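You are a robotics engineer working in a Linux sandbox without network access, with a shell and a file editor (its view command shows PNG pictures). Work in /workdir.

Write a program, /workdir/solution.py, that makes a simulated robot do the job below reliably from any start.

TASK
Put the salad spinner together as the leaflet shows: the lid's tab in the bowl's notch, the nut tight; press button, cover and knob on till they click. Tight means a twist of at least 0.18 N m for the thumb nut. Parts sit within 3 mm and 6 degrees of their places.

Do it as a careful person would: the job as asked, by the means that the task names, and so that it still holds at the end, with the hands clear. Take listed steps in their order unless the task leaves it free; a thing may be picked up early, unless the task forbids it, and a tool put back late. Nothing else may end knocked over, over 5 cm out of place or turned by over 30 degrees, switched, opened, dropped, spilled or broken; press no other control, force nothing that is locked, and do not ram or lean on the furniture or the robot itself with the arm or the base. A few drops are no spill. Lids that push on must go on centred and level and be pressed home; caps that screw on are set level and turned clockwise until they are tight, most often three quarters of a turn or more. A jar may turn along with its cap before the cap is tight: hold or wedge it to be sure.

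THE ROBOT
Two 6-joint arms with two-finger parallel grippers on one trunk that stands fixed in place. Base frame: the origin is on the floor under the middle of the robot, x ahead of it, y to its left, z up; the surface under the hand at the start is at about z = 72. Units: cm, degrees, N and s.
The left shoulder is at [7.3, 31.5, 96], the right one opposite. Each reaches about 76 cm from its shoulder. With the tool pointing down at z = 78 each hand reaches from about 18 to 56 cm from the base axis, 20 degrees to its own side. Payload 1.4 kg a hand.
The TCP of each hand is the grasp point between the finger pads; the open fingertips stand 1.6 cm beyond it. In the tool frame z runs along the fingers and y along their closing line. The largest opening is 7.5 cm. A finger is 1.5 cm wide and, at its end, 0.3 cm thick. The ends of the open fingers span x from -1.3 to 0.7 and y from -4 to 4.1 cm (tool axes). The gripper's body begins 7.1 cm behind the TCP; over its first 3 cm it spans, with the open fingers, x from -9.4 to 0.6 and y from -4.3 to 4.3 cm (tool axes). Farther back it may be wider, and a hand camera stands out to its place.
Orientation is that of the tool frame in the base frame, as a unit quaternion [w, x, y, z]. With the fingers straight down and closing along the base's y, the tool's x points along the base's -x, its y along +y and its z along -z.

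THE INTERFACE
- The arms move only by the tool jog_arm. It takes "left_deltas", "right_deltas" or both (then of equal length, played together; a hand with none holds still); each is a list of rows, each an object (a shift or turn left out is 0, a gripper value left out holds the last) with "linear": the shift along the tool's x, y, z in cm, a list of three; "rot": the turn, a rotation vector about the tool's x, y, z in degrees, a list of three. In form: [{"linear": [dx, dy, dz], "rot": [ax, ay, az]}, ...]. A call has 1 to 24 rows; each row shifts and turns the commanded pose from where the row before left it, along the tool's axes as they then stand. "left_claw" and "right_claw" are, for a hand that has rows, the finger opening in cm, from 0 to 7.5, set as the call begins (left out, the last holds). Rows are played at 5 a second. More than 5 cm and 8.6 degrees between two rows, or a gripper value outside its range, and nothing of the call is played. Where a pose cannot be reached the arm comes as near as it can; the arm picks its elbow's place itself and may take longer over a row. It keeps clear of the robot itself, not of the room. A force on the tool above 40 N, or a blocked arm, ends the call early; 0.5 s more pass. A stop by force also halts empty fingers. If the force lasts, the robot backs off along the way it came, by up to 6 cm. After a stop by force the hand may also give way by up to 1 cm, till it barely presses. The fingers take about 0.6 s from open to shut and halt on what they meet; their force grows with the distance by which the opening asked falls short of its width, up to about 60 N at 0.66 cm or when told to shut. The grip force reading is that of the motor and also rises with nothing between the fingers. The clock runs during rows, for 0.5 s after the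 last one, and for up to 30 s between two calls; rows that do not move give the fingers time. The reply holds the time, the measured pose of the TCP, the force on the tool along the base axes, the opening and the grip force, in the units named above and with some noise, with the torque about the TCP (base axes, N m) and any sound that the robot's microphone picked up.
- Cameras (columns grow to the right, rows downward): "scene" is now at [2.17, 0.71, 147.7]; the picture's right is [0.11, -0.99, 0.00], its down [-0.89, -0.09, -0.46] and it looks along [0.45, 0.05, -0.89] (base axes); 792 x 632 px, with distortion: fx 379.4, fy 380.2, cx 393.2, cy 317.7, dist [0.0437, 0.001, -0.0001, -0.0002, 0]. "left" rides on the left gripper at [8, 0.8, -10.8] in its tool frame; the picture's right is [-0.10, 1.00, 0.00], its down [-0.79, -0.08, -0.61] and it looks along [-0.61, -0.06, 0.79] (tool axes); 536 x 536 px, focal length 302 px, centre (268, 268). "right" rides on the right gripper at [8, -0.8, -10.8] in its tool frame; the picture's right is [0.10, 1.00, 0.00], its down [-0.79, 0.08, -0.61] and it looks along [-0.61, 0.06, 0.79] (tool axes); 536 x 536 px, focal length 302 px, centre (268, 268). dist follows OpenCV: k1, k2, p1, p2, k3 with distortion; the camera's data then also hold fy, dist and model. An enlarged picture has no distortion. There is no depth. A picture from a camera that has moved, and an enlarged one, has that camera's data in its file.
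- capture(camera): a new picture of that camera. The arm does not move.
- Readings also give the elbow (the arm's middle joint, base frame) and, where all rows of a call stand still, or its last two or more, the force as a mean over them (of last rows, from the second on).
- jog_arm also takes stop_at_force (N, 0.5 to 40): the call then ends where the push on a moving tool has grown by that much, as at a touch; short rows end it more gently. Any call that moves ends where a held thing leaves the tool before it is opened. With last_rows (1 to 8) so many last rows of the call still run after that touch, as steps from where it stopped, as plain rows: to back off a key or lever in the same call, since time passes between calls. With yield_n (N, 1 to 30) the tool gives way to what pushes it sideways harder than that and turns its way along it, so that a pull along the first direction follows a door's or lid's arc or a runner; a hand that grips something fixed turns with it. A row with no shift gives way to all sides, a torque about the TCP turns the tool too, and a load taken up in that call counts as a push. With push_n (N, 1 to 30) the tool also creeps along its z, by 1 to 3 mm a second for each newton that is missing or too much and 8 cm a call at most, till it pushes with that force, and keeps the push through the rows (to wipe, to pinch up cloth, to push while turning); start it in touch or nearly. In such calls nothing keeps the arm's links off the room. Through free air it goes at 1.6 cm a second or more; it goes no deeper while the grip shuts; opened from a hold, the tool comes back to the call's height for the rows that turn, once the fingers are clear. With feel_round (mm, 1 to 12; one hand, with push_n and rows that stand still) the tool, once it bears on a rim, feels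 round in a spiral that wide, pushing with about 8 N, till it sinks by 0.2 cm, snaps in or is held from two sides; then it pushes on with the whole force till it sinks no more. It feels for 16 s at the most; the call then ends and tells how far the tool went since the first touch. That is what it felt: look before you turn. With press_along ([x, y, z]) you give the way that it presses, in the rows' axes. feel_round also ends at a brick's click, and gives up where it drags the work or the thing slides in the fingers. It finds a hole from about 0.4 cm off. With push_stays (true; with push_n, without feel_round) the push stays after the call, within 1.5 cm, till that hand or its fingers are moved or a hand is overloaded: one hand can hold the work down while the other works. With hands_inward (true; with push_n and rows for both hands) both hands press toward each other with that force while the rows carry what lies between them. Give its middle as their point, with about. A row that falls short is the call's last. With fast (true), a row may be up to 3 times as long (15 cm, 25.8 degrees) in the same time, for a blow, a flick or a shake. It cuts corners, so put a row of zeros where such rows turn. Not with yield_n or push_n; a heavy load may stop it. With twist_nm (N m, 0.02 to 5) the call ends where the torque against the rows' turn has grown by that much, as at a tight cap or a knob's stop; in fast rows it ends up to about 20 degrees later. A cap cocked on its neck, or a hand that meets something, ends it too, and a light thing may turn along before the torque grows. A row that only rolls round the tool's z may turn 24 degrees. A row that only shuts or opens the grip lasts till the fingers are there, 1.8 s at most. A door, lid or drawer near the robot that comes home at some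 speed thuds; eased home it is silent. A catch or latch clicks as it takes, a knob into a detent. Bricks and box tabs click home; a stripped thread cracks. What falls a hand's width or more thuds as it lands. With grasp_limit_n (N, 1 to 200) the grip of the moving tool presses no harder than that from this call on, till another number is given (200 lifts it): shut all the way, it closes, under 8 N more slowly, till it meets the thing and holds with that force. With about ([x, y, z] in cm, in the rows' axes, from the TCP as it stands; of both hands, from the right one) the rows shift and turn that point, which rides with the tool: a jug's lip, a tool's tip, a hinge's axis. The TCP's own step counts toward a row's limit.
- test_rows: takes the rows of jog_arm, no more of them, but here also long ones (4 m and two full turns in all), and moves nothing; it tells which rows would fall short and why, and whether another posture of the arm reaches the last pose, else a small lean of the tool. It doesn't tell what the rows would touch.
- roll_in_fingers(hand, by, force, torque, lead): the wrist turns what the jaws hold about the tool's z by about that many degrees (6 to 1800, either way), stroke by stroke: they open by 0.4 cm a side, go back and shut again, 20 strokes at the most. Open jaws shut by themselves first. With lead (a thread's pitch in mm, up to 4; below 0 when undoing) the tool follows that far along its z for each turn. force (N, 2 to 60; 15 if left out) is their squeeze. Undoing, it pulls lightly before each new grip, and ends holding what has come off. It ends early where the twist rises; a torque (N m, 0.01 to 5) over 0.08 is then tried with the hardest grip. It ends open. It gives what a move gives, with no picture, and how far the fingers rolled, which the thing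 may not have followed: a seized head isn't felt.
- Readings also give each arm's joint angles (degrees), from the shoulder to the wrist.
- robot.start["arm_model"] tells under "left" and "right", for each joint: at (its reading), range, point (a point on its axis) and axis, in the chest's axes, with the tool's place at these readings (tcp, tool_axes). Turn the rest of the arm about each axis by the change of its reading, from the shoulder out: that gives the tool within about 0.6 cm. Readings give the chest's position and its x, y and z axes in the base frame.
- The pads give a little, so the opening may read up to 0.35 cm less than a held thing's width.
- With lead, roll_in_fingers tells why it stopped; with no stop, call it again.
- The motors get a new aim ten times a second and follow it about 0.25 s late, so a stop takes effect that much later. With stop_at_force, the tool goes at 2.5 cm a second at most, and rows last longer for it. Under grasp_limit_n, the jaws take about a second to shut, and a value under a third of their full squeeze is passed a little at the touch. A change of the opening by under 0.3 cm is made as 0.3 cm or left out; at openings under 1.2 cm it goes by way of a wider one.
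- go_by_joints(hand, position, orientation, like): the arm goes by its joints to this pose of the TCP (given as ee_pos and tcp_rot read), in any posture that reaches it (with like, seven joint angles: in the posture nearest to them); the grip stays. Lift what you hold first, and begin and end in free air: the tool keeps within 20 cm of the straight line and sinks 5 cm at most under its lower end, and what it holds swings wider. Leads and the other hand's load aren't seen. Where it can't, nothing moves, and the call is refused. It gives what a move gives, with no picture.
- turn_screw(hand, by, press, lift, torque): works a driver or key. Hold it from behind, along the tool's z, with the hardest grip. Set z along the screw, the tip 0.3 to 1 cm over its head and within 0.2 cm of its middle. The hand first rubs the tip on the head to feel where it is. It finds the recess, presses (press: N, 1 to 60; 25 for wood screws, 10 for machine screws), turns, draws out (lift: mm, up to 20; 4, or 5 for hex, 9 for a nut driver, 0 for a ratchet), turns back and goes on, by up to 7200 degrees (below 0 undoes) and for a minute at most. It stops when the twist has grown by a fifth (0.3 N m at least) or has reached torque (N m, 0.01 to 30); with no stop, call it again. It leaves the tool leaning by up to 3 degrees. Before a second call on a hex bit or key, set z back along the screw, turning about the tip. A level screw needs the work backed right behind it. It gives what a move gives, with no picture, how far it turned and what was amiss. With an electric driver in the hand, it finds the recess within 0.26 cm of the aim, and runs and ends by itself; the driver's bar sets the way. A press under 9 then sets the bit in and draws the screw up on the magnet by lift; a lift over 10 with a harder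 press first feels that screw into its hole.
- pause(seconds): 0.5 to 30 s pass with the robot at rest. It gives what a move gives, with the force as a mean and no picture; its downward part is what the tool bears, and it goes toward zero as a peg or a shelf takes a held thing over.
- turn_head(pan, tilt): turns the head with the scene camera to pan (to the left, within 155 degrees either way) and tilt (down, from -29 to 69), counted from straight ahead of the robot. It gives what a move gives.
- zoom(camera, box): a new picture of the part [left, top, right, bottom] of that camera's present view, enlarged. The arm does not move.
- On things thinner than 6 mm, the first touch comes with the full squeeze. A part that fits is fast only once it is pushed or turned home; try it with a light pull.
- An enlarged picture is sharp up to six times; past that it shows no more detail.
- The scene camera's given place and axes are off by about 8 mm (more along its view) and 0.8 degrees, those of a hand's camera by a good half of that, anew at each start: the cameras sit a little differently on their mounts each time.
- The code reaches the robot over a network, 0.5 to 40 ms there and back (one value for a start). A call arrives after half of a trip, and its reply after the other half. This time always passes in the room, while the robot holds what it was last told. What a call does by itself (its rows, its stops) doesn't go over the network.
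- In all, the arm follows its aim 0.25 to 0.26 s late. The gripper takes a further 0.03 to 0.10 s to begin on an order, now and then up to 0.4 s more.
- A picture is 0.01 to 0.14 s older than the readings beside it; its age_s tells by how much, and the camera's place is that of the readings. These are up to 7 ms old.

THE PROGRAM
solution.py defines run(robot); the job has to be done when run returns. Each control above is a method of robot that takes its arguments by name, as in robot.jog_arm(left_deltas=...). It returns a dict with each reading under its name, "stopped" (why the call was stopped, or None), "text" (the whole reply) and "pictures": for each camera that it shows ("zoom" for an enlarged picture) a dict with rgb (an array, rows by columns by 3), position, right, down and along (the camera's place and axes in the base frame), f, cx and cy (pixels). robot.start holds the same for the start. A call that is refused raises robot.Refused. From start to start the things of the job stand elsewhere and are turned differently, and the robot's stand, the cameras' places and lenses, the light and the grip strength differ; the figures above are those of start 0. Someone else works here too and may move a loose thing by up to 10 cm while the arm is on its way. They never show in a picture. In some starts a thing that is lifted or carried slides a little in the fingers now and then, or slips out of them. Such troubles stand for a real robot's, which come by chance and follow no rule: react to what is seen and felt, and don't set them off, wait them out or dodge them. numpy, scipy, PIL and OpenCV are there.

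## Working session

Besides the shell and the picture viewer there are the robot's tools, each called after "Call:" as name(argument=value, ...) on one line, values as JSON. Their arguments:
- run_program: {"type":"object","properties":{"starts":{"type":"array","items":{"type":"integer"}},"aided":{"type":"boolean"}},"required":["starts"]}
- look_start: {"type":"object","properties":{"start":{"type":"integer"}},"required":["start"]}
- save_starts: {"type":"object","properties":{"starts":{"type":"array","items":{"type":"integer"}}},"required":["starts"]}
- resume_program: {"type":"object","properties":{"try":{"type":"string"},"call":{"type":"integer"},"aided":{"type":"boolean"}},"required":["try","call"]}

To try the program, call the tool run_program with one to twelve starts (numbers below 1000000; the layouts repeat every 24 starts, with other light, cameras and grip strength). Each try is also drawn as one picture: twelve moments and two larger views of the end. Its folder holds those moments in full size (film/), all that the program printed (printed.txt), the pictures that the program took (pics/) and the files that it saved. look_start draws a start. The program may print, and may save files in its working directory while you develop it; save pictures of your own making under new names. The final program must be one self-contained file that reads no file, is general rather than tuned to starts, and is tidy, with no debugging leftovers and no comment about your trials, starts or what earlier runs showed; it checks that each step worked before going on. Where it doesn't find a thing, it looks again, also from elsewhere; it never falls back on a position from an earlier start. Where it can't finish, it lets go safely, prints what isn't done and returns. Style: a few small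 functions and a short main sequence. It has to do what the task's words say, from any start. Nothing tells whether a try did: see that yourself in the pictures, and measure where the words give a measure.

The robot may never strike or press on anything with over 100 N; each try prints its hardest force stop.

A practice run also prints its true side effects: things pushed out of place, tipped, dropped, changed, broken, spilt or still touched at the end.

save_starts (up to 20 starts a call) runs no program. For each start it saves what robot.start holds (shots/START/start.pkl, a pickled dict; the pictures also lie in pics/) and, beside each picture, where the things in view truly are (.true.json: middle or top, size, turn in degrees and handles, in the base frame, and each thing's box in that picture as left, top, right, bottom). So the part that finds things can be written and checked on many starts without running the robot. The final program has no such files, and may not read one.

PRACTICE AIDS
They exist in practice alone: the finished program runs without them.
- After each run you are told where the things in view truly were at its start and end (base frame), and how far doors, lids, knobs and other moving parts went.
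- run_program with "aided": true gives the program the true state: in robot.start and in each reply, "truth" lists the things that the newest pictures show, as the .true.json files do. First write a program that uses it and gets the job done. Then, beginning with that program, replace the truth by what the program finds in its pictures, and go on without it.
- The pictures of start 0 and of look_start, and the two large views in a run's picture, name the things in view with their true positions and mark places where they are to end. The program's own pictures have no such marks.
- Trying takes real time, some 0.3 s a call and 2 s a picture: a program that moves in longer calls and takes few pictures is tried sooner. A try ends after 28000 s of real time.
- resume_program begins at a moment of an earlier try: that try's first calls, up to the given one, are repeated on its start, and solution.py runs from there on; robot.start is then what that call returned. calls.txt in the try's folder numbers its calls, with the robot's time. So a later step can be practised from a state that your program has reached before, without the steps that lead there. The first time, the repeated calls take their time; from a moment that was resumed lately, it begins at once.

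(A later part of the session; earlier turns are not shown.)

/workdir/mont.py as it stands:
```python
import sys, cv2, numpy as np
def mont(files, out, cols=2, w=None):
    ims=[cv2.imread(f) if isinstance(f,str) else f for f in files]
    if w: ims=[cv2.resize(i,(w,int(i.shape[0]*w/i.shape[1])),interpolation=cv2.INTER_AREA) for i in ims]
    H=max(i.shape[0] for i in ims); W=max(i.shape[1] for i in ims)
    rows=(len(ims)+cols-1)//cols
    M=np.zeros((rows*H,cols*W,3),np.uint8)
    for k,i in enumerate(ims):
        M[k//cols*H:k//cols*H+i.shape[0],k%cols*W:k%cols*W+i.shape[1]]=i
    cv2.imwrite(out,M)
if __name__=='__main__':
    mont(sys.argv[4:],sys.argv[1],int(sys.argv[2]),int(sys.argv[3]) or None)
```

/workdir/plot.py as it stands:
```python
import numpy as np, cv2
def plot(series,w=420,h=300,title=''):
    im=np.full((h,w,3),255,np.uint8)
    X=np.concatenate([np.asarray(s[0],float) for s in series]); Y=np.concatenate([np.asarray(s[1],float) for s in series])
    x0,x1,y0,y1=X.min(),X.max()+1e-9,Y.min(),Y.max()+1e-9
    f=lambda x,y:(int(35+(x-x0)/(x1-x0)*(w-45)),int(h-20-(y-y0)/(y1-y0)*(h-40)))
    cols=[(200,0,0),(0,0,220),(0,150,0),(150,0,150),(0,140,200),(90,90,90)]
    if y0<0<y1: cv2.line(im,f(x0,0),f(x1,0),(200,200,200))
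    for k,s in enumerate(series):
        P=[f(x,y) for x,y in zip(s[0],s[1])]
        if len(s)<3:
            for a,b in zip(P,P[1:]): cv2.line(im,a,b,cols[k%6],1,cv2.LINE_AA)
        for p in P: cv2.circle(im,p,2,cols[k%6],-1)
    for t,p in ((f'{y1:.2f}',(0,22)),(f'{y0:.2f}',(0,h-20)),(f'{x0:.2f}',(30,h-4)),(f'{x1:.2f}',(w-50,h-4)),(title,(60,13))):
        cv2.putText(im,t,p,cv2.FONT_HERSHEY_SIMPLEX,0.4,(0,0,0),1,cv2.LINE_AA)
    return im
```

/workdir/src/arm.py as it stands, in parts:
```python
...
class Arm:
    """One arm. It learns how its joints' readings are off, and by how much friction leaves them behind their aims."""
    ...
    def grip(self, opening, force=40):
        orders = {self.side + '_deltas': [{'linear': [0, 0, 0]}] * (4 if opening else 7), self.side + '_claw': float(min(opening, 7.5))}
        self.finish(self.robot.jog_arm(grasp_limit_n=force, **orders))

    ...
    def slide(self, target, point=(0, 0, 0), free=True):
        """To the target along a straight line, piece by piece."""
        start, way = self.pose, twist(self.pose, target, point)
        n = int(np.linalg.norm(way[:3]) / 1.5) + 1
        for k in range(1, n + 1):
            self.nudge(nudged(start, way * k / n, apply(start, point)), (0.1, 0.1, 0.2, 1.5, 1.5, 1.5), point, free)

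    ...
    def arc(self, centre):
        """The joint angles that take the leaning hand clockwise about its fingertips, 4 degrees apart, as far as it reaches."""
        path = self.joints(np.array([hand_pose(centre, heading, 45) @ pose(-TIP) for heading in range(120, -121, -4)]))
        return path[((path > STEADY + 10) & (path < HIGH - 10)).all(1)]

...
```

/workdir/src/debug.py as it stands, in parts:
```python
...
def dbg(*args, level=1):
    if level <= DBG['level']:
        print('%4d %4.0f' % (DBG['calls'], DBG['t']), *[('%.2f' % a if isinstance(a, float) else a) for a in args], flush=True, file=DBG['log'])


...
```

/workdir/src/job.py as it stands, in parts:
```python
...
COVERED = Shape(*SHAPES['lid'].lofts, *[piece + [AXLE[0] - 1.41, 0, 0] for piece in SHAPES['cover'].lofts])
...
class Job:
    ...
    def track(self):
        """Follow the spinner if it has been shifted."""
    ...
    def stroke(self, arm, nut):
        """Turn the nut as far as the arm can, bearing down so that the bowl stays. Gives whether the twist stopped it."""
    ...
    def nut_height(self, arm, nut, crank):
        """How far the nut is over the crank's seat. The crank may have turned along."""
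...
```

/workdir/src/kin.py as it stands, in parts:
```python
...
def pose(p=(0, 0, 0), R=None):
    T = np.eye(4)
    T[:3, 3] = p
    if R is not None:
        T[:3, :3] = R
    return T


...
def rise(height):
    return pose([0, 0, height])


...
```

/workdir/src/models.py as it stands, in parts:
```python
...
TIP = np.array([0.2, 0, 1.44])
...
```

```bash
cd /workdir && cat src/models.py src/debug.py build.py lg.sh show.py; ls runs | tail -20; ls runs/042_start1 | head -20
```

```text
# ---------------------------------------------------------------- the parts, in cm

TIP = np.array([0.2, 0, 1.44])
FINGER = np.array([[[-8.5, 0.18, -7.0], [0.82, 0.18, -7.0], [0.82, 3.0, -7.0], [-8.5, 2.6, -7.0]],
                   [[-4.5, 0.18, -3.0], [0.82, 0.18, -3.5], [0.82, 1.43, -3.5], [-4.5, 1.06, -3.0]],
                   [[-1.59, 0.0, 0.3], [0.79, 0.0, -1.45], [0.79, 0.61, -1.45], [-1.59, 0.35, 0.3]],
                   [[-0.48, 0.0, 1.43], [0.57, 0.0, 1.44], [0.57, 0.27, 1.44], [-0.48, 0.27, 1.43]]])


def fingertips(opening):
    """The ends of both fingers in the tool frame, as the hand camera sees them."""
    one = FINGER[1:] + [0, opening / 2, 0]
    shape = Shape(one, one[:, ::-1] * [1, -1, 1])
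    root = (shape.ends[:, :, 2] < -2.9).all(1)
    shape.normals[root], shape.sharp[root] = 0, False
    return shape


def hand_shape(opening, margin):
    """Fingers, body and camera of a hand, for what they hide."""
    one = FINGER + [0, opening / 2, 0] + margin * np.array([[-1, -1, 1], [1, -1, 1], [1, 1, 1], [-1, 1, 1]])
    return Shape(one, one[:, ::-1] * [1, -1, 1], prism(oblong(10, 9), -26, -7.1, at=(-4.4, 0)))


def crank_outline():
    arc = circle(0.7, 24)
    half = np.concatenate([[5.9, 0.27] + arc[:7], [[1.4, 1.4]], [-0.7, 0.7] + arc[6:13]])
    return np.concatenate([half, half[::-1] * [1, -1]])


def plug(outline, z, at=(0, 0), depth=0.2):
    """The mouth of a hole at this height."""
    return prism(outline, *sorted((z - depth, z)), at=at)


AXLE, BOSS, PIN = (3.456, 0), (-6.0, 0), (5.5, 0)
SHAFT = [lathe((0.77, 0), (0.77, 2.45), (0.62, 2.6)), prism(oblong(0.79, 0.79), 2.6, 4.0)]
SHAPES = {
    'bowl': Shape(lathe((8.03, 0), (8.03, 0.37), (9.49, 9.93), (7.6, 1.8), (7.1, 0.9), (6.2, 0.45), (0.01, 0.4), n=72),
                  lathe((1.4, 0.55), (1.4, 1.05)), lathe((0.5, 1.05), (0.5, 2.35), (0.1, 2.75), n=24),
                  np.array([[[-1.27, y, 8.97], [0, y, 7.34], [1.27, y, 8.97]] for y in (-9.43, -9.46)])),
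    'basket': Shape(lathe((7.06, 0), (8.25, 6.52), (8.45, 6.52), (8.45, 7.39), (7.99, 7.39), (7.99, 6.52), (6.7, 1.8),
                          (6.3, 0.9), (5.5, 0.3), (0.01, 0.1), n=72), lathe((1.3, 0.3), (1.3, 1.08)), plug(circle(0.56), 1.08)),
    'drive plate': Shape(lathe((8.45, -0.3), (8.45, 0), n=72), *SHAFT,
                         *[apply(turn(z=45 * k), prism(oblong(6.58, 0.16), 0, 0.13, at=(4.49, 0))) for k in range(8)]),
    'lid': Shape(lathe((9.7, -0.4), (9.7, 0), n=72), plug(circle(1.22), 0), lathe((0.9, 0), (0.9, 0.85), at=AXLE),
                 lathe((0.38, 0.85), (0.38, 5.38), (0.29, 5.48), at=AXLE, n=24),
                 lathe((1.5, 0), (1.5, 1.4), at=BOSS), plug(circle(1.2), 1.4, BOSS),
                 *[prism(oblong(2.36, 0.2), 0, 0.32, at=(x, y)) for x in (-0.4, 4.23) for y in (-3.11, 3.11)],
                 prism(oblong(2.0, 1.15), -0.8, 0, at=(0, -9.5))),
    'bush': Shape(lathe((1.15, 0), (1.15, 0.6)), lathe((1.6, 0.6), (1.6, 1.4)), plug(circle(0.853), 1.4),
                  plug(circle(0.853), 0, depth=-0.2)),
    'small gear': Shape(prism(cog(12, [(0.88, 0.155), (1.12, 0.125), (1.323, 0.054)]), 0, 0.9), lathe((0.88, 0.9), (0.88, 1.7)),
                        plug(oblong(0.886, 0.886), 1.7), plug(oblong(0.886, 0.886), 0, depth=-0.2)),
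    'large gear': Shape(prism(cog(24, [(1.997, 0.154), (2.25, 0.124), (2.443, 0.053)], 7.5), 0, 0.9), lathe((1.02, 0.9), (1.02, 2.6)),
                        prism(oblong(1.4, 1.4), 2.6, 3.5), plug(circle(0.443, 24), 3.5), plug(circle(0.443, 24), 0, depth=-0.2)),
    'button': Shape(lathe((0.85, 0), (1.0, 0.15), (1.0, 1.42)), lathe((1.4, 1.42), (1.4, 2.31), (0.7, 2.48), (0.01, 2.5))),
    'cover': Shape(loft((oblong(8.7, 5.8, 1.13), 0), (oblong(8.7, 5.8, 1.13), 2.9), (oblong(8.1, 5.2, 0.83), 3.2)),
                   plug(circle(1.12), 3.2, (1.41, 0)), plug(oblong(8.2, 5.3, 0.88), 0, depth=-0.2)),
    'crank': Shape(prism(crank_outline(), 0, 0.9), plug(oblong(1.5, 1.5), 0.9), plug(oblong(1.5, 1.5), 0, depth=-0.2),
                   lathe((0.4, 0.9), (0.4, 2.48), (0.28, 2.6), at=PIN, n=24)),
    'nut': Shape(lathe((1.31, 0), (1.31, 1.2), (1.11, 1.5)), plug(circle(0.45, 24), 0, depth=-0.2)),
    'knob': Shape(lathe((1.09, 0), (1.09, 1.8), (1.245, 2.6), (1.095, 3.1), (0.57, 3.3)), plug(circle(0.55, 24), 0, depth=-0.2)),
}
import pickle, time, base64, os, traceback
np.set_printoptions(precision=2, suppress=True, linewidth=220)
DBG = dict(level=LEVEL_VALUE, t=0.0, calls=0, views=[], moves=[], robot=None, t0=time.time(), stop=STOP_VALUE, log=open('log.txt', 'w'))


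def dbg(*args, level=1):
    if level <= DBG['level']:
        print('%4d %4.0f' % (DBG['calls'], DBG['t']), *[('%.2f' % a if isinstance(a, float) else a) for a in args], flush=True, file=DBG['log'])


def dbg_pose(T):
    return '(%.2f %.2f %.2f t%.1f y%.1f)' % (*T[:3, 3], tilt(T), yaw_of(T))


def dbg_reply(arm, reply):
    DBG['moves'].append(dict(call=DBG['calls'], side=arm.side, aim=inverse(arm.side, arm.aim), q=arm.q, load=arm.load and arm.load.name,
                             **{k[len(arm.side) + 1:]: v for k, v in reply.items() if k.startswith(arm.side + '_')}))


def dbg_view(name, view, items, blockers=(), only=True):
    if not only:
        return
    small = view.rgb[:, :, ::-1].copy()
    for n, (sh, T) in enumerate(items):
        P, _ = outline(view, sh, T, [x for m, x in enumerate(items) if m != n] + list(blockers), 350)
        for u in view.project(apply(T, P))[0]:
            cv2.circle(small, (int(u[0] * 16), int(u[1] * 16)), 12, [(255, 0, 0), (255, 0, 255), (255, 255, 0), (0, 0, 255)][n % 4], -1, cv2.LINE_AA, 4)
    text = '%d %s' % (DBG['calls'], name)
    cv2.putText(small, text, (3, 18), 0, 0.6, (0, 0, 0), 3); cv2.putText(small, text, (3, 18), 0, 0.6, (255, 255, 255), 1)
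    cv2.imwrite('v%04d_%s.jpg' % (DBG['calls'], name.split(':')[0].replace(' ', '_')), small, [1, 80])
    names = {id(s): n for n, s in SHAPES.items()}
    DBG['views'].append(dict(call=DBG['calls'], name=name, camera=view.camera, f=view.f, centre=view.centre, items=[(names.get(id(s)), T) for s, T in items],
                             blockers=[(names.get(id(s)), T) for s, T in blockers], arms=[(a.pose, a.opening, a.q) for a in DBG['job'].arms]))


def dbg_truth(*names):
    found = ['%s %s t%s y%s' % (t['name'].split()[-1], t['centre'], t.get('tilt'), t.get('yaw')) for t in DBG['robot'].last.get('truth', []) if any(n in t['name'] for n in names)]
    if found:
        dbg('   TRUTH', ' | '.join(found))


class DbgRobot:
    def __init__(self, robot, start=None):
        self._r, self.start, self.Refused, self.last = robot, start or robot.start, robot.Refused, robot.start

    def __getattr__(self, name):
        f = getattr(self._r, name)

        def call(**kw):
            DBG['calls'] += 1
            r = self.last = f(**kw)
            DBG['t'] = r.get('t', DBG['t'])
            known = ('t:', 'left_', 'right_', 'chest', 'head pan', 'truth')
            extra = [l[:200] for l in r['text'].splitlines() if l.strip() and not l.startswith(known) and not any(w in l for w in ('joints allow', 'stops so far', 'of its own'))]
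            if extra:
                dbg('   REPLY', name, extra)
            return r
        return call


def dbg_checkpoint(job, name, move=None):
    start = dict(DBG['robot'].start)
    start['pictures'] = {k: {**v, 'rgb': v['rgb'].shape} for k, v in start['pictures'].items()}
    start.pop('truth', None); start.pop('arm_model', None); start['text'] = ''
    simple = lambda o: {k: v for k, v in vars(o).items() if k not in ('robot', 'camera', 'reply') and isinstance(v, (np.ndarray, float, int, bool, str, type(None)))}
    state = dict(start=start, calls=DBG['calls'], head=(job.head.pose, job.head.camera.f, job.head.camera.centre, job.head.camera.size), arms=[simple(a) for a in job.arms],
                 parts={n: dict(pose=p.pose, placed=p.placed, fast=p.fast, tight=p.tight) for n, p in job.parts.items()}, name=name,
                 move=move and (move.arm.load.name, move.arm.side, move.grip, move.width, move.goal, move.start, move.home))
    pickle.dump(state, open('ck_%s.pkl' % name.replace(' ', '_'), 'wb'))
    dbg('== checkpoint', name, 'real %.0f' % (time.time() - DBG['t0']))
    if name.replace(' ', '_') == DBG['stop']:
        raise KeyboardInterrupt


def dbg_begin(job):
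    DBG['job'] = job


def dbg_main(run_job):
    def run(robot):
        try:
            if RESUME_VALUE:
                state = pickle.loads(base64.b64decode(RESUME_VALUE))
                start = state['start']
                start['pictures'] = {k: {**v, 'rgb': np.zeros(v['rgb'], np.uint8)} for k, v in start['pictures'].items()}
                r = DBG['robot'] = DbgRobot(robot, start)
                DBG['calls'] = state['calls']
                job = Job(r)
                job.head = Head.__new__(Head)
                job.head.camera = Camera(r, 'scene', start['pictures']['scene'])
                job.head.pose, job.head.camera.f, job.head.camera.centre, job.head.camera.size = state['head']
                for a, s in zip(job.arms, state['arms']):
                    vars(a).update(s)
                for n, s in state['parts'].items():
                    vars(job.parts[n]).update(s)
                DBG['job'] = job
                job.bowl.placed = True
                job.move = None
                if state.get('move'):
                    n, side, grip, width, goal, start, home = state['move']
                    arm = job.arms[side == 'right']
                    arm.load, job.move = job.parts[n], Move(0, arm, grip, width, start, goal, home)
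                    if 'experiment' not in globals():
                        job.put(arm.load, job.move) if home else job.lay(arm.load, arm, goal)
                        job.park(arm)
                        dbg_checkpoint(job, n)
                (experiment if 'experiment' in globals() else Job.assemble)(job)
            else:
                DBG['robot'] = DbgRobot(robot)
                run_job(DBG['robot'])
        except KeyboardInterrupt:
            print('stopped early')
        except Exception:
            print(traceback.format_exc()[-300:]); dbg(traceback.format_exc())
        finally:
            pickle.dump(DBG['views'], open('views.pkl', 'wb'))
            pickle.dump(DBG['moves'], open('moves.pkl', 'wb'))
            print('real time %.0f s, cpu %.0f s, calls %d' % (time.time() - DBG['t0'], time.process_time(), DBG['calls']))
    return run


run = dbg_main(run)
"""python build.py [final] [level=N] [stop=NAME] [resume=RUN/ck_x.pkl] [exp=FILE]"""
import sys,re,base64,pickle,glob
opt=dict(a.split('=') if '=' in a else (a,1) for a in sys.argv[1:])
text=''.join(open(f'/workdir/src/{k}.py').read() for k in ('kin','vis','models','parts','survey','arm','plan','job'))
if 'final' in opt:
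    text=''.join(l for l in text.splitlines(True) if not re.match(r'\s*dbg(_\w+)?\(',l))
    assert 'dbg' not in text
else:
    res=None
    if 'resume' in opt:
        run,name=opt['resume'].split('/'); f=glob.glob(f'/workdir/runs/{run}*/ck_{name}.pkl')[0]; raw=open(f,'rb').read(); res=base64.b64encode(raw).decode()
        print('resume try',f.split('/')[-2],'call',pickle.loads(raw)['calls'])
    if 'exp' in opt: text+='\n\n'+open(f'/workdir/src/{opt["exp"]}.py').read()
    text+='\n\nRESUME_VALUE = %r\n'%res+open('/workdir/src/debug.py').read().replace('LEVEL_VALUE',str(opt.get('level',1))).replace('STOP_VALUE',repr(opt.get('stop')))
compile(text,'solution','exec'); open('/workdir/solution.py','w').write(text)
#!/bin/bash
# lg.sh RUN [from] [to] : condensed log
awk -v a=${2:-0} -v b=${3:-99999} '$1>=a && $1<=b' /workdir/runs/$1*/log.txt | grep -v "  step\|  lid \|  held \|    peck\|  watch " | cut -c1-${W:-170}
"""python show.py RUN pattern|from-to [cols] [size]: montage of annotated views"""
import sys,glob,cv2,re
from mont import mont
run=glob.glob(f'/workdir/runs/{sys.argv[1]}*')[0]; fs=[]
for pat in sys.argv[2].split(','):
    m=re.fullmatch(r'(\d+)(?:-(\d+))?',pat)
    fs+=[f for f in sorted(glob.glob(run+'/v*.jpg')) if (int(m[1])<=int(f.split('/')[-1][1:5])<=int(m[2] or m[1]) if m else pat in f.split('/')[-1])]
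cols=int(sys.argv[3]) if len(sys.argv)>3 else 4; size=int(sys.argv[4]) if len(sys.argv)>4 else 400
n=cols*(1600//size) if len(sys.argv)<6 else int(sys.argv[5])
if len(fs)>n: fs=[fs[round(i*(len(fs)-1)/(n-1))] for i in range(n)]
ims=[cv2.imread(f) for f in fs]; ims=[cv2.resize(i,None,fx=size/i.shape[1],fy=size/i.shape[1],interpolation=cv2.INTER_AREA) for i in ims]
ims=[cv2.copyMakeBorder(i,0,size-i.shape[0],0,0,0) for i in ims]
mont(ims,'/workdir/v/a.png',cols); print(len(fs))
023_start1
024_start1
025_start1
026_start1
027_start1
028_start1
029_start1
030_start1
031_start1
032_start1
033_start1
034_start1
035_start1
036_start1
037_start1
038_start1
039_start1
040_start1
041_start1
042_start1
calls.txt
ck_down_knob.pkl
ck_held_knob.pkl
ck_knob.pkl
ck_tight.pkl
film
film.png
log.txt
moves.pkl
pics
printed.txt
solution.py
v0625_track_lid.jpg
v0629_crank.jpg
v0630_nut.jpg
v0635_nut.jpg
v0656_nut.jpg
v0676_nut.jpg
v0695_nut.jpg
v0715_nut.jpg
```

View /workdir/runs/042_start1/film.png

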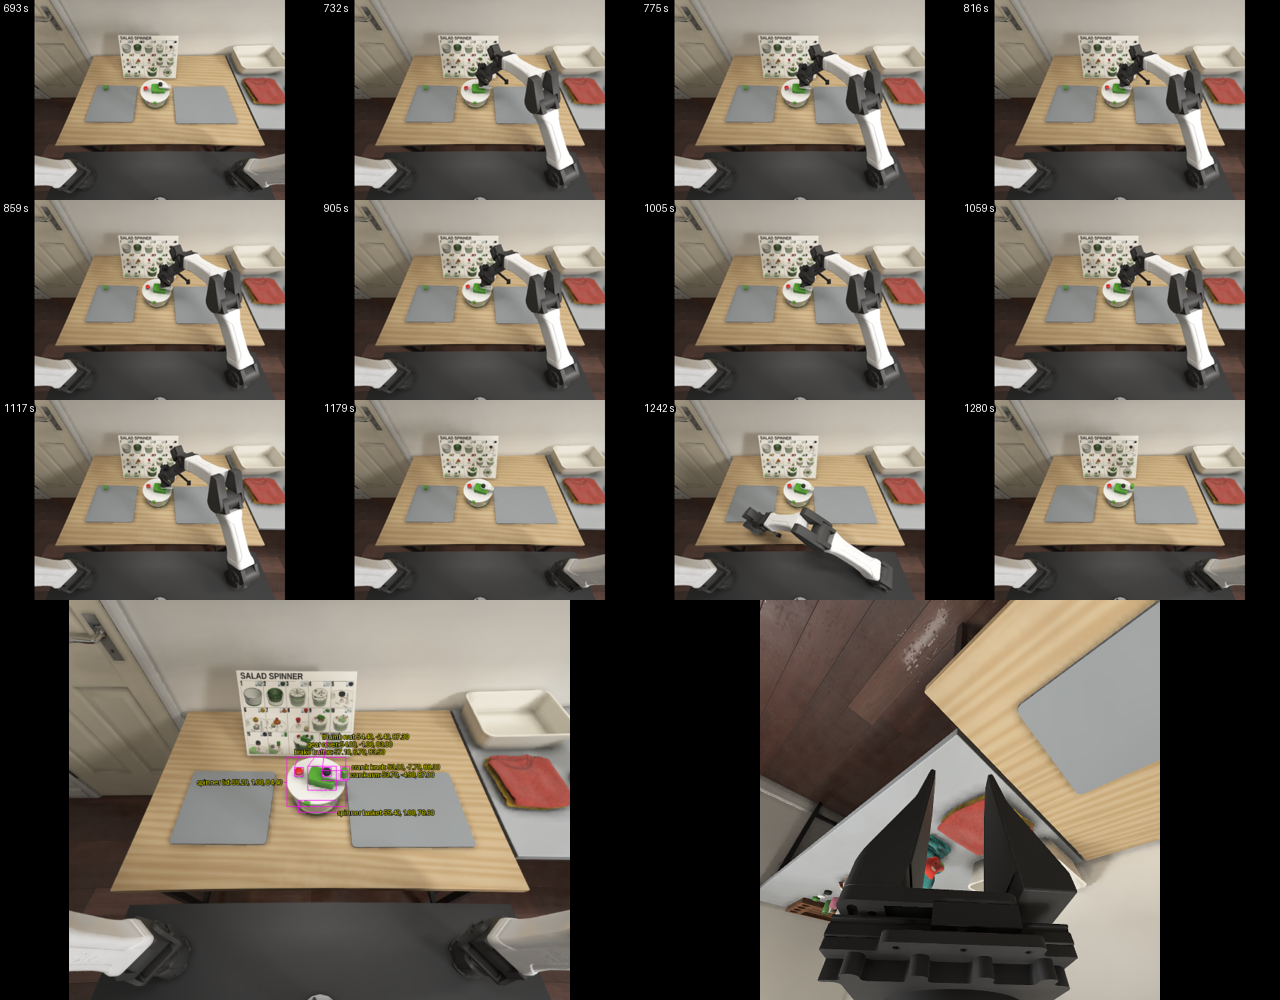

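```bash
cd /workdir && W=200 ./lg.sh 042 0 1060 | head -170
```

```text
 625    0   track lid 0.82 [-0.02  0.01 -0.    0.03 -0.    0.34]
 629  704   crank 0.61 (54.28 -0.70 86.20 t10.6 y-90.4) [ 0.16  0.45 10.63]
 630  704   nut 0.78 (-0.07 0.12 0.73 t0.2 y0.0)
 635  711   stroke 27 0.79 [-0.06  0.02  0.07] [-0.06  0.13  0.24]
 639  714      at [-0.17 -0.04 -0.05]
 649  723      turn 24 2.43 [ 0.36 -1.36] M 0.05
 650  724      turn 25 2.43 [ 0.37 -0.56] M 0.06
 651  725      turn 26 2.43 [ 0.33 -0.51] M 0.04
 651  725    TRUTH arm [54.9, -3.7, 86.8] t13 y-90.0 | nut [54.9, -0.8, 88.0] t0 y58.0 | bowl [55.0, 2.7, 76.9] t0 y-91.0
 656  733   stroke 27 0.79 [-0.05 -0.3  -0.06] [-0.14  0.05  0.11]
 659  735      at [ 0.1  -0.03  0.09]
 669  745      turn 24 2.41 [ 0.5  -1.66] M 0.08
 670  746      turn 25 2.41 [ 0.49 -0.65] M 0.07
 671  746      turn 26 2.41 [ 0.47 -0.92] M 0.04
 671  746    TRUTH arm [54.7, -3.9, 86.8] t13 y-92.0 | nut [54.8, -1.0, 88.0] t0 y-45.0 | bowl [55.1, 2.5, 76.9] t0 y-93.0
 676  755   stroke 27 0.76 [-0.06 -0.19 -0.03] [-0.24 -0.01  0.05]
 678  756      at [ 0.01  0.02 -0.29]
 688  766      turn 24 2.46 [ 0.11 -1.53] M 0.10
 689  766      turn 25 2.46 [ 0.11 -0.88] M 0.08
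 690  767      turn 26 2.46 [ 0.08 -0.65] M 0.03
 690  767    TRUTH arm [54.7, -3.9, 86.8] t12 y-92.0 | nut [54.8, -1.1, 88.0] t0 y-148.0 | bowl [55.1, 2.4, 76.9] t0 y-93.0
 695  775   stroke 27 0.76 [-0.01 -0.04 -0.04] [-0.15  0.08 -0.04]
 698  778      at [-0.1  -0.   -0.12]
 708  787      turn 24 2.46 [ 0.3  -1.81] M 0.09
 709  788      turn 25 2.46 [ 0.3  -0.64] M 0.10
 710  789      turn 26 2.46 [ 0.27 -0.83] M 0.04
 710  789    TRUTH arm [54.8, -4.0, 86.8] t12 y-93.0 | nut [54.9, -1.1, 87.9] t0 y108.0 | bowl [55.1, 2.4, 76.9] t0 y-93.0
 715  797   stroke 27 0.79 [ 0.05 -0.11 -0.02] [-0.14  0.07  0.05]
 716  798      at [ 0.09 -0.14  0.  ]
 726  807      turn 24 2.40 [ 0.4  -1.59] M 0.06
 727  808      turn 25 2.39 [ 0.39 -0.74] M 0.02
 728  809      turn 26 2.39 [ 0.37 -0.88] M 0.10
 728  809    TRUTH arm [54.6, -4.1, 86.8] t11 y-94.0 | nut [54.8, -1.3, 87.9] t0 y3.0 | bowl [55.2, 2.2, 76.9] t0 y-94.0
 733  817   stroke 27 0.77 [-0.07 -0.06 -0.05] [ 0.04 -0.05  0.02]
 734  818      at [ 0.03 -0.13 -0.09]
 744  828      turn 24 2.43 [ 0.31 -1.35] M 0.04
 745  828      turn 25 2.43 [ 0.31 -0.59] M 0.08
 746  829      turn 26 2.43 [ 0.3  -0.54] M 0.07
 746  829    TRUTH arm [54.4, -4.3, 86.7] t11 y-96.0 | nut [54.7, -1.5, 87.9] t0 y-99.0 | bowl [55.3, 2.0, 76.9] t0 y-96.0
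 751  837   stroke 27 0.75 [-0.05 -0.2  -0.01] [-0.09  0.08 -0.06]
 755  840      at [-0.   -0.11 -0.01]
 765  850      turn 24 2.48 [ 0.35 -1.37] M 0.04
 766  850      turn 25 2.48 [ 0.36 -0.55] M 0.04
 767  851      turn 26 2.48 [ 0.34 -0.39] M 0.06
 767  851    TRUTH arm [54.3, -4.4, 86.7] t11 y-98.0 | nut [54.7, -1.6, 87.8] t0 y156.0 | bowl [55.3, 1.8, 76.9] t0 y-98.0
 772  859   stroke 27 0.78 [-0.02 -0.18 -0.05] [ 0.02 -0.02  0.11]
 776  862      at [-0.03 -0.03 -0.1 ]
 787  873      turn 27 2.38 [ 0.25 -1.6 ] M 0.05
 787  873    TRUTH arm [54.3, -4.4, 86.7] t10 y-98.0 | nut [54.7, -1.6, 87.8] t0 y49.0 | bowl [55.3, 1.8, 76.9] t0 y-98.0
 792  881   stroke 28 0.80 [ 0.03 -0.08 -0.06] [-0.26 -0.01 -0.04]
 794  883      at [ 0.11 -0.09 -0.06]
 805  893      turn 27 2.45 [ 0.31 -1.47] M 0.06
 805  893    TRUTH arm [54.4, -4.5, 86.7] t10 y-98.0 | nut [54.9, -1.7, 87.8] t0 y-58.0 | bowl [55.4, 1.7, 76.9] t0 y-99.0
 810  901   stroke 28 0.75 [ 0.1   0.03 -0.01] [-0.1   0.02 -0.01]
 811  902      at [ 0.06 -0.15 -0.11]
 822  913      turn 27 2.46 [ 0.24 -1.96] M 0.07
 822  913    TRUTH arm [54.4, -4.4, 86.7] t9 y-98.0 | nut [54.9, -1.7, 87.7] t0 y-166.0 | bowl [55.4, 1.7, 76.9] t0 y-99.0
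 827  921   stroke 28 0.77 [ 0.05  0.01 -0.06] [-0.13  0.07  0.  ]
 828  922      at [ 0.14 -0.   -0.11]
 838  931      turn 24 2.39 [ 0.31 -1.76] M 0.12
 839  932      turn 25 2.39 [ 0.31 -0.8 ] M 0.05
 840  933      turn 26 2.39 [ 0.3  -0.79] M 0.07
 840  933    TRUTH arm [54.2, -4.5, 86.8] t8 y-102.0 | nut [54.7, -1.7, 87.7] t0 y89.0 | bowl [55.4, 1.7, 76.9] t0 y-99.0
 845  941   stroke 27 0.80 [-0.17 -0.1  -0.02] [-0.02 -0.04 -0.01]
 848  943      at [-0.08 -0.   -0.01]
 859  954      turn 27 2.46 [ 0.34 -1.42] M 0.07
 859  954    TRUTH arm [54.3, -4.5, 86.8] t7 y-104.0 | nut [54.9, -1.8, 87.7] t0 y-16.0 | bowl [55.4, 1.6, 76.9] t0 y-100.0
 864  962   stroke 28 0.80 [ 0.15 -0.02 -0.07] [-0.09  0.07  0.06]
 865  963      at [ 0.1  -0.09 -0.04]
 876  973      turn 27 2.43 [ 0.5  -1.64] M 0.07
 876  973    TRUTH arm [54.2, -4.5, 86.8] t7 y-106.0 | nut [54.8, -1.8, 87.6] t0 y-127.0 | bowl [55.4, 1.6, 76.9] t0 y-100.0
 881  981   stroke 28 0.75 [-0.02  0.02 -0.01] [-0.05  0.01 -0.05]
 882  982      at [ 0.09 -0.   -0.15]
 893  992      turn 27 2.43 [ 0.23 -1.71] M 0.09
 893  992    TRUTH arm [53.9, -4.5, 86.8] t6 y-108.0 | nut [54.7, -1.9, 87.6] t0 y127.0 | bowl [55.5, 1.5, 76.9] t0 y-100.0
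 898 1001   stroke 28 0.80 [-0.18 -0.16 -0.05] [-0.05 -0.01  0.01]
 901 1003      at [ 0.01 -0.04  0.  ]
 912 1014      turn 27 2.48 [ 0.35 -1.49] M 0.08
 912 1014    TRUTH arm [54.1, -4.5, 86.9] t5 y-108.0 | nut [54.8, -1.9, 87.5] t0 y18.0 | bowl [55.5, 1.5, 76.9] t0 y-101.0
 917 1022   stroke 28 0.81 [ 0.14  0.05 -0.01] [-0.13  0.01 -0.  ]
 918 1022      at [ 0.18 -0.02 -0.02]
 929 1033      turn 27 2.40 [ 0.33 -1.86] M 0.06
 929 1033    TRUTH arm [54.1, -4.5, 86.9] t4 y-108.0 | nut [54.9, -1.9, 87.5] t0 y-90.0 | bowl [55.5, 1.5, 76.9] t0 y-101.0
 934 1041   stroke 28 0.78 [ 0.05 -0.02 -0.07] [0.02 0.04 0.01]
 935 1042      at [ 0.23 -0.05 -0.1 ]
 946 1052      turn 27 2.46 [ 0.25 -1.55] M 0.08
 946 1052    TRUTH arm [54.1, -4.5, 86.9] t3 y-107.0 | nut [54.8, -1.9, 87.5] t0 y165.0 | bowl [55.5, 1.5, 76.9] t0 y-101.0
 951 1060   stroke 28 0.78 [-0.04  0.01 -0.02] [-0.11  0.04  0.07]
 952 1061      at [0.06 0.05 0.02]
 963 1071      turn 27 2.42 [ 0.39 -1.88] M 0.07
 963 1071    TRUTH arm [54.1, -4.5, 86.9] t2 y-105.0 | nut [54.8, -1.9, 87.4] t0 y54.0 | bowl [55.5, 1.5, 76.9] t0 y-101.0
 968 1080   stroke 28 0.68 [ 0.04  0.03 -0.06] [ 0.07 -0.01  0.06]
 969 1080      at [ 0.27 -0.02 -0.06]
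 980 1091      turn 27 2.43 [ 0.32 -1.8 ] M 0.07
 980 1091    TRUTH arm [54.2, -4.5, 87.0] t1 y-104.0 | nut [54.8, -1.9, 87.4] t0 y-53.0 | bowl [55.5, 1.4, 76.9] t0 y-102.0
 985 1099   stroke 28 0.76 [-0.03 -0.09 -0.02] [0.08 0.02 0.05]
 986 1100      at [ 0.12 -0.14 -0.08]
 997 1110      turn 27 2.48 [ 0.27 -1.51] M 0.08
 997 1110    TRUTH arm [54.4, -4.6, 87.0] t0 y-101.0 | nut [54.8, -2.0, 87.4] t0 y-161.0 | bowl [55.5, 1.4, 76.9] t0 y-102.0
1002 1118   stroke 28 0.74 [ 0.03 -0.   -0.02] [-0.14 -0.02 -0.03]
1003 1119      at [ 0.05 -0.12 -0.13]
1011 1127      turn 18 2.41 [ 0.37 -3.16] M 0.57
1011 1127    TRUTH arm [54.3, -4.7, 87.0] t0 y-99.0 | nut [54.7, -2.1, 87.3] t0 y129.0 | bowl [55.5, 1.3, 76.9] t0 y-102.0
1025 1142   track lid 0.71 [  0.41  -1.63   0.18  -0.04   0.2  -13.82]
1029 1150   crank 0.76 (53.99 -2.17 85.75 t0.4 y-99.6) [0.05 0.   0.41]
1030 1150   nut 0.82 (-0.12 0.13 -0.05 t0.2 y-0.0)
1035 1157   stroke 28 0.74 [-0.12  0.03  0.  ] [-0.11  0.07  0.19]
1037 1158      at [ 0.15  0.01 -0.  ]
1040 1162      turn 3 2.48 [ 0.4  -2.42] M 0.37
1041 1163      turn 4 2.45 [ 0.42 -1.74] M 0.40
1042 1164      turn 5 2.44 [ 0.44 -1.98] M 0.39
1043 1165      turn 6 2.42 [ 0.48 -1.76] M 0.35
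1044 1166      turn 7 2.40 [ 0.51 -1.92] M 0.31
1045 1166      turn 8 2.39 [ 0.55 -2.24] M 0.38
1046 1167      turn 9 2.39 [ 0.53 -2.68] M 0.52
1046 1167    TRUTH arm [53.7, -5.0, 87.0] t0 y-105.0 | nut [54.3, -2.4, 87.3] t0 y123.0 | bowl [55.4, 1.0, 76.9] t0 y-106.0
1053 1173   crank 0.78 (53.98 -2.18 85.76 t0.5 y-100.8) [0.05 0.01 0.51]
1054 1173   nut 0.84 (-0.20 0.17 -0.09 t0.1 y0.0)
1056 1180 == checkpoint tight real 558
1057 1180   track lid 0.80 [-0.02 -0.38 -0.    0.01  0.   -3.81]
1058 1180   refind knob 0.87 (64.72 40.59 73.77 t85.4 y-165.1)
1059 1180   plan knob left to (31.50 25.50 72.80 t0.0 y165.0) cost 1.68 q [ 11.17  58.    -7.09 -95.97  -2.77   1.26] [-12.19  68.07 -17.19 -10.48   2.51  -3.77] grip [-1.08  0.    2.17]
```

```bash
cd /workdir && cat dev.py | head -60; cat > an25.py <<'E'
from dev import *
import pickle
np.set_printoptions(precision=1, suppress=True, linewidth=200)
M=pickle.load(open('runs/042_start1/moves.pkl','rb'))
prev=None
for m in M:
    if 735<=m['call']<=748 or 900<=m['call']<=914 or 1003<=m['call']<=1012:
        print(m['call'],'went',m['q']-prev['q'],'lag',m['aim']-m['q'],'F',np.array(m['ft_force']),'M',np.round(np.array(m['moment'])*100),m['grip_width'])
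    prev=m
E
python an25.py
```

```text
import pickle,sys,glob,json,time,os
_src=lambda *n:exec(compile(''.join(open(f'/workdir/src/{k}.py').read() for k in n),'src','exec'),globals())
_src('kin','vis')
from mont import mont
from plot import plot
np.set_printoptions(precision=2,suppress=True,linewidth=200)
def draw(view,items,blockers=(),k=1.0,txt=None,flip=False,gain=1.0):
    im=cv2.resize(np.clip(view.rgb[:,:,::-1]*float(gain),0,255).astype(np.uint8),None,fx=k,fy=k,interpolation=cv2.INTER_CUBIC if k>1 else cv2.INTER_AREA)
    for n,(sh,T) in enumerate(items):
        P,_=outline(view,sh,T,[x for m,x in enumerate(items) if m!=n]+list(blockers),900)
        for u in (view.project(apply(T,P))[0]+0.5)*k-0.5: cv2.circle(im,(int(u[0]*16),int(u[1]*16)),10,[(255,0,0),(255,0,255),(255,255,0),(0,0,255)][n%4],-1,cv2.LINE_AA,4)
    if flip: im=im[::-1,::-1].copy()
    if txt: cv2.putText(im,txt,(3,14),0,0.45,(0,0,0),3); cv2.putText(im,txt,(3,14),0,0.45,(255,255,255),1)
    return im
def surveys(): return {int(f.split('start')[1].split('/')[0]):pickle.load(open(f,'rb')) for f in sorted(glob.glob('/workdir/runs/01[012]_start*/log.pkl'))}

NAMES={'bowl':'spinner bowl','basket':'spinner basket','drive plate':'drive plate','lid':'spinner lid','bush':'bearing bush','small gear':'small gear','large gear':'large gear','button':'brake button','cover':'gear cover','crank':'crank arm','nut':'thumb nut','knob':'crank knob'}
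ORI={'crank':(-2.6,0,-1.3),'lid':(0,0.2,-2.25),'drive plate':(0,0,-1.55)}
def true_poses(n,t):
    o=pose(ORI.get(n,(0,0,-t['size'][2]/2))); y=t.get('yaw',-90)
    if not t.get('tilt'): return [pose(t['centre'])@turn(z=y)@o]
    out=[]
    for a in range(0,360,15):
        R=turn(z=a)@turn(y=t['tilt']); b=np.arange(0,360,2.0)
        e=[abs(wrap(np.degrees(np.arctan2(*(R@turn(z=k))[1::-1,0]))-y)) for k in b]
        out.append(pose(t['centre'])@R@turn(z=b[np.argmin(e)])@o)
    return out
def load_run(run):
    """views of a run: dict call -> (View, record)"""
    d=glob.glob(f'/workdir/runs/{run}*')[0]; calls=[int(l.split()[0]) for l in open(d+'/calls.txt') if l.split()[-1]=='zoom']
    pics=sorted(glob.glob(d+'/pics/*_zoom.png'),key=lambda f:int(f.split('/')[-1].split('_')[0])); m=dict(zip(calls[::-1],pics[::-1]))
    recs={r['call']:r for r in pickle.load(open(d+'/views.pkl','rb'))}
    def get(call):
        r=recs[call]; return View(dict(rgb=cv2.imread(m[call])[:,:,::-1],f=r['f'],cx=r['centre'][0]+0.5,cy=r['centre'][1]+0.5),r['camera']),r
    return recs,get
def state(run,name): return pickle.load(open(glob.glob(f'/workdir/runs/{run}*/ck_{name}.pkl')[0],'rb'))
def dp(T): return '(%.2f %.2f %.2f t%.1f y%.1f)' % (*T[:3, 3], tilt(T), yaw_of(T))
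_src('models','parts','survey','arm','plan')
735 went [ 0.   0.  -0.1 -0.1  0.  -0. ] lag [-0.  -0.4  0.1 -0.3 -0.1 -0.2] F [-2.  -0.2  0. ] M [4. 2. 1.] 2.45
736 went [-0.1 -0.5  1.6 -1.3 -0.3 -0.5] lag [-0.4  2.5  2.8  5.  -3.4 -0.4] F [5.1 2.5 9.2] M [-6.  8. -1.] 2.45
737 went [  1.3  -6.9  13.5 -13.7  -5.9 -12.1] lag [ 0.3  2.2  3.6  5.6 -5.4 -2.4] F [3.9 1.6 8.9] M [18. -3.  6.] 2.45
738 went [  1.7  -4.5   8.9 -10.2  -8.  -12.4] lag [ 0.4  2.4  3.6  7.3 -4.5 -2.4] F [5.1 1.3 9. ] M [ 1. -4.  7.] 2.44
739 went [  2.   -2.7   5.3  -6.3  -9.  -10.9] lag [ 0.5  2.6  3.6  8.4 -3.7 -2.6] F [ 3.9  1.  10.6] M [10. -3.  7.] 2.44
740 went [  2.4  -1.2   2.2  -2.6 -10.1 -10.6] lag [ 0.5  2.7  3.7  8.8 -2.4 -2.5] F [4.3 1.4 9.3] M [ 7. -8.  7.] 2.44
741 went [  2.4   0.6  -1.2   1.4 -10.  -10.2] lag [ 0.5  5.7  2.1 10.5 -1.4 -2.5] F [-2.3 -2.2 11.4] M [  9. -14.   5.] 2.44
742 went [  2.2   1.6  -3.3   3.9  -9.6 -10.6] lag [ 0.7  5.7  2.3  9.6 -0.5 -2.5] F [-2.3 -2.1 12.1] M [-1. -3. 10.] 2.44
743 went [  2.    3.1  -6.2   7.   -9.  -11.5] lag [ 0.7  5.7  2.3  8.6  0.6 -2.4] F [-3.3 -2.4 12. ] M [ 5. -2.  8.] 2.44
744 went [  1.8   5.1 -10.   11.   -8.4 -12.9] lag [ 0.6  5.7  2.2  7.2  2.3 -2.3] F [-2.2 -3.4 12.3] M [ 1. -2.  4.] 2.43
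745 went [ 0.6  2.3 -4.3  4.8 -2.9 -5.4] lag [ 0.4  5.8  2.   6.7  3.3 -1.5] F [-2.4 -3.  11.3] M [ 4. -4.  8.] 2.43
746 went [ 0.4  2.6 -5.   5.1 -2.2 -4.8] lag [ 0.4  6.   1.6  6.5  3.8 -1.5] F [-3.2 -4.4 10.6] M [ 6. -2.  7.] 2.43
747 went [-0.1 -0.2 -0.3 -0.1 -0.7 -0.4] lag [ 0.1 -0.1 -0.1  0.3  0.9  0.6] F [-1.7 -1.5  2.1] M [ 2. -3. -1.] 2.43
748 went [ 0.  -0.  -0.  -0.   0.   0.1] lag [ 0.  -0.1 -0.1  0.3  0.9  0.5] F [1.5 0.5 0.1] M [-2. -3. -2.] 4.24
900 went [ 0.  -0.  -0.   0.1 -0.3  0.9] lag [-0.1 -0.4 -0.2 -0.1 -0.9  0.6] F [-1.1 -0.6 -0.2] M [ 3.  1. -4.] 4.24
901 went [ 0.  -0.  -0.   0.  -0.   0.1] lag [-0.1 -0.4 -0.2 -0.   0.3 -0.1] F [2.3 0.4 0.4] M [-3.  3.  2.] 4.24
902 went [ 0.  -0.   0.  -0.1  0.  -0. ] lag [-0.1 -0.4 -0.2  0.1  0.2 -0.1] F [ 1.6  0.7 -0.9] M [ 1. 10. -3.] 2.48
903 went [-0.2 -0.7  2.1 -1.9 -0.4 -1.4] lag [-0.4  2.2  3.3  4.2 -3.1 -1.3] F [5.1 1.9 9.7] M [-12.  -8.   4.] 2.48
904 went [  1.3  -6.7  13.4 -14.2  -5.3 -12.8] lag [ 0.3  1.9  3.8  5.4 -5.6 -2.7] F [4.3 1.4 9.5] M [ 19. -18.   8.] 2.48
905 went [  1.8  -4.6   8.9 -10.4  -8.3 -12.8] lag [ 0.3  2.3  3.6  7.2 -4.3 -2.4] F [4.5 1.1 9.6] M [16. -5.  6.] 2.48
906 went [  2.   -2.7   5.3  -6.3  -8.9 -11. ] lag [ 0.4  2.5  3.6  8.4 -3.5 -2.6] F [3.6 1.8 9.4] M [ 10. -14.   7.] 2.48
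907 went [  2.3  -1.2   2.4  -2.9  -9.7 -10.4] lag [ 0.5  2.6  3.7  8.9 -2.7 -2.7] F [4.2 1.2 8.8] M [  8. -18.  11.] 2.48
908 went [  2.4   0.5  -0.9   1.1 -10.1 -10.4] lag [ 0.5  5.5  2.2 10.4 -1.6 -2.5] F [-3.  -2.9 12. ] M [  1. -18.   5.] 2.48
909 went [  2.3   1.3  -2.8   3.3  -9.6 -10.7] lag [ 0.5  5.6  2.1 10.  -0.7 -2.4] F [-2.  -2.4 12.1] M [-8.  1.  7.] 2.48
910 went [  2.1   3.   -6.1   7.2  -9.2 -11.7] lag [ 0.5  5.6  2.4  8.6  0.5 -2.1] F [-3.9 -2.9 11.7] M [8. 4. 6.] 2.48
911 went [  1.7   4.4  -8.7   9.9  -8.1 -12.5] lag [ 0.5  5.9  1.5  8.   1.9 -2.3] F [-2.9 -2.2 12.2] M [-3.  5.  3.] 2.48
912 went [  1.4   8.  -15.6  15.9  -6.8 -14.4] lag [ 0.3  5.6  1.9  6.1  3.5 -2.4] F [-2.1 -3.  11.3] M [-11.   6.   8.] 2.48
913 went [-0.1 -0.  -0.5  0.2 -1.  -0.8] lag [ 0.1 -0.3  0.3 -0.3  1.2  0.8] F [-0.7  0.5  1.1] M [-3.  4. -4.] 2.48
914 went [ 0.1 -0.   0.  -0.   0.1 -0. ] lag [-0.  -0.3  0.3 -0.2  1.1  0.8] F [1.7 2.6 0.6] M [-1.  1. -1.] 4.17
1003 went [ 0.1 -0.1 -0.1  0.6  0.2  0.4] lag [-0.1 -0.3 -0.1 -0.5  0.1 -0.3] F [3.  0.3 1.5] M [-2.  6.  1.] 4.18
1004 went [-0.  -0.1  0.1 -0.3  0.  -0. ] lag [-0.1 -0.3 -0.1 -0.2  0.1 -0.3] F [3.1 1.3 0.9] M [-5.  1.  6.] 2.4
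1005 went [-0.2  0.4  0.2 -0.1  0.   0. ] lag [-0.4  5.9  3.7  4.  -3.6 -1.2] F [-1.1 -0.3 14.8] M [ -7. -25.   6.] 2.4
1006 went [  1.3  -7.5  14.5 -14.8  -5.5 -12.9] lag [ 0.3  2.3  3.3  5.7 -5.9 -2.5] F [3.9 0.6 9. ] M [15. -8.  9.] 2.4
1007 went [  1.7  -4.3   8.4  -9.8  -8.2 -12.5] lag [ 0.3  2.4  3.8  6.8 -4.7 -2.5] F [3.6 1.1 9.2] M [11. -6.  8.] 2.4
1008 went [  2.   -2.7   5.2  -6.3  -8.9 -11. ] lag [ 0.5  2.5  3.9  7.9 -3.9 -2.7] F [ 3.7  1.9 10. ] M [ 6. -9. 11.] 2.4
1009 went [  2.3  -1.5   3.   -3.5 -10.  -10.8] lag [ 0.5  2.9  3.4  9.  -2.8 -2.4] F [4.1 1.2 8.6] M [ 2. -2.  8.] 2.4
1010 went [  2.4   0.4  -0.9   1.1 -10.  -10.3] lag [ 0.5  5.9  2.  10.6 -1.8 -2.3] F [-3.3 -2.2 11.6] M [ 13. -13.   9.] 2.4
1011 went [ 2.3  1.7 -3.5  4.  -9.4 -9.2] lag [ 0.6  5.6  2.6  9.4 -1.1 -3.7] F [-2.5 -3.7 11.6] M [ 9.  0. 57.] 2.41
1012 went [-0.  -0.2 -0.3 -0.3 -0.7 -0.5] lag [-0.  -0.2  0.2  0.4  0.9  0.6] F [-1.5 -0.1  1.3] M [-2. -5. -3.] 2.41
```

```bash
cd /workdir && cat > src/exp_t.py <<'E'
def experiment(job):
    job.lid.shape = COVERED
    nut, crank = job.parts['nut'], job.parts['crank']
    arm = max(job.arms, key=lambda arm: len(arm.arc(nut.pose[:3, 3])))
    old = Arm.finish
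    def finish(self, reply):
        before = self.q
        old(self, reply)
        t = {x['name']: x for x in reply.get('truth', [])}
        dbg('  T', self.q - before, self.opening, [(t[n]['centre'][:2], t[n].get('yaw')) for n in ('spinner bowl', 'thumb nut') if n in t])
    job.track()
    arm.grip(4.2)
    job.nut_height(arm, nut, crank)
    arm.slide(rise(-2.65) @ arm.pose, TIP)
    Arm.finish = finish
    for _ in range(7):
        job.stroke(arm, nut)
E
python build.py resume=040/nut exp=exp_t
```

```text
resume try 040_start1 call 624
```

Call:
resume_program(try="040_start1", call=624, aided=true)

```text
start 1: the program ran to its end; ended at 842 s after 138 calls; force stops 0; side effects: none; picture: runs/043_start1/film.png
truly, at the start (base frame, cm): spinner basket middle [55.0, -19.8, 76.5], turned -90.0 degrees; drive plate middle [61.4, -40.7, 75.2], turned 12.0 degrees; spinner lid middle [56.0, 27.3, 76.0], turned -91.0 degrees; bearing bush middle [40.0, 21.3, 73.5], turned 5.0 degrees; small gear middle [39.4, 28.9, 73.6], turned 3.0 degrees; large gear middle [37.4, 36.5, 74.6], turned 102.0 degrees; crank arm middle [38.7, -26.1, 74.1], turned 97.0 degrees; brake button middle [40.1, 47.1, 74.0], turned 83.0 degrees; gear cover middle [35.4, -2.0, 73.6], turned -58.0 degrees; thumb nut middle [36.6, -39.2, 73.5], turned 119.0 degrees; left drying board middle [51.8, 32.4, 72.4], turned -91.0 degrees; spinner bowl middle [55.0, 3.0, 76.9], turned -90.0 degrees; right drying board middle [50.6, -29.8, 72.4], turned -90.0 degrees
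truly, at the end (base frame, cm): spinner basket middle [55.3, 1.8, 76.6], turned -61.0 degrees; spinner lid middle [55.1, 1.8, 84.4], turned -99.0 degrees; large gear middle [54.7, -1.7, 84.8], turned 84.0 degrees; crank arm middle [54.4, -4.5, 86.8], turned -96.0 degrees; brake button middle [56.2, 7.7, 83.5], turned 12.0 degrees; gear cover middle [55.0, -0.3, 83.8], turned -99.0 degrees; thumb nut middle [54.8, -1.7, 87.9], turned -99.0 degrees; crank knob middle [63.6, 40.3, 74.0], turned -68.0 degrees; spinner bowl middle [55.3, 1.8, 76.9], turned -98.0 degrees; salad spinner leaflet middle [84.4, 7.7, 85.3], turned -91.0 degrees; right drying board middle [50.6, -29.8, 72.4], turned -90.0 degrees; left drying board middle [51.8, 32.4, 72.4], turned -91.0 degrees
real time 154 s, cpu 5 s, calls 762
```

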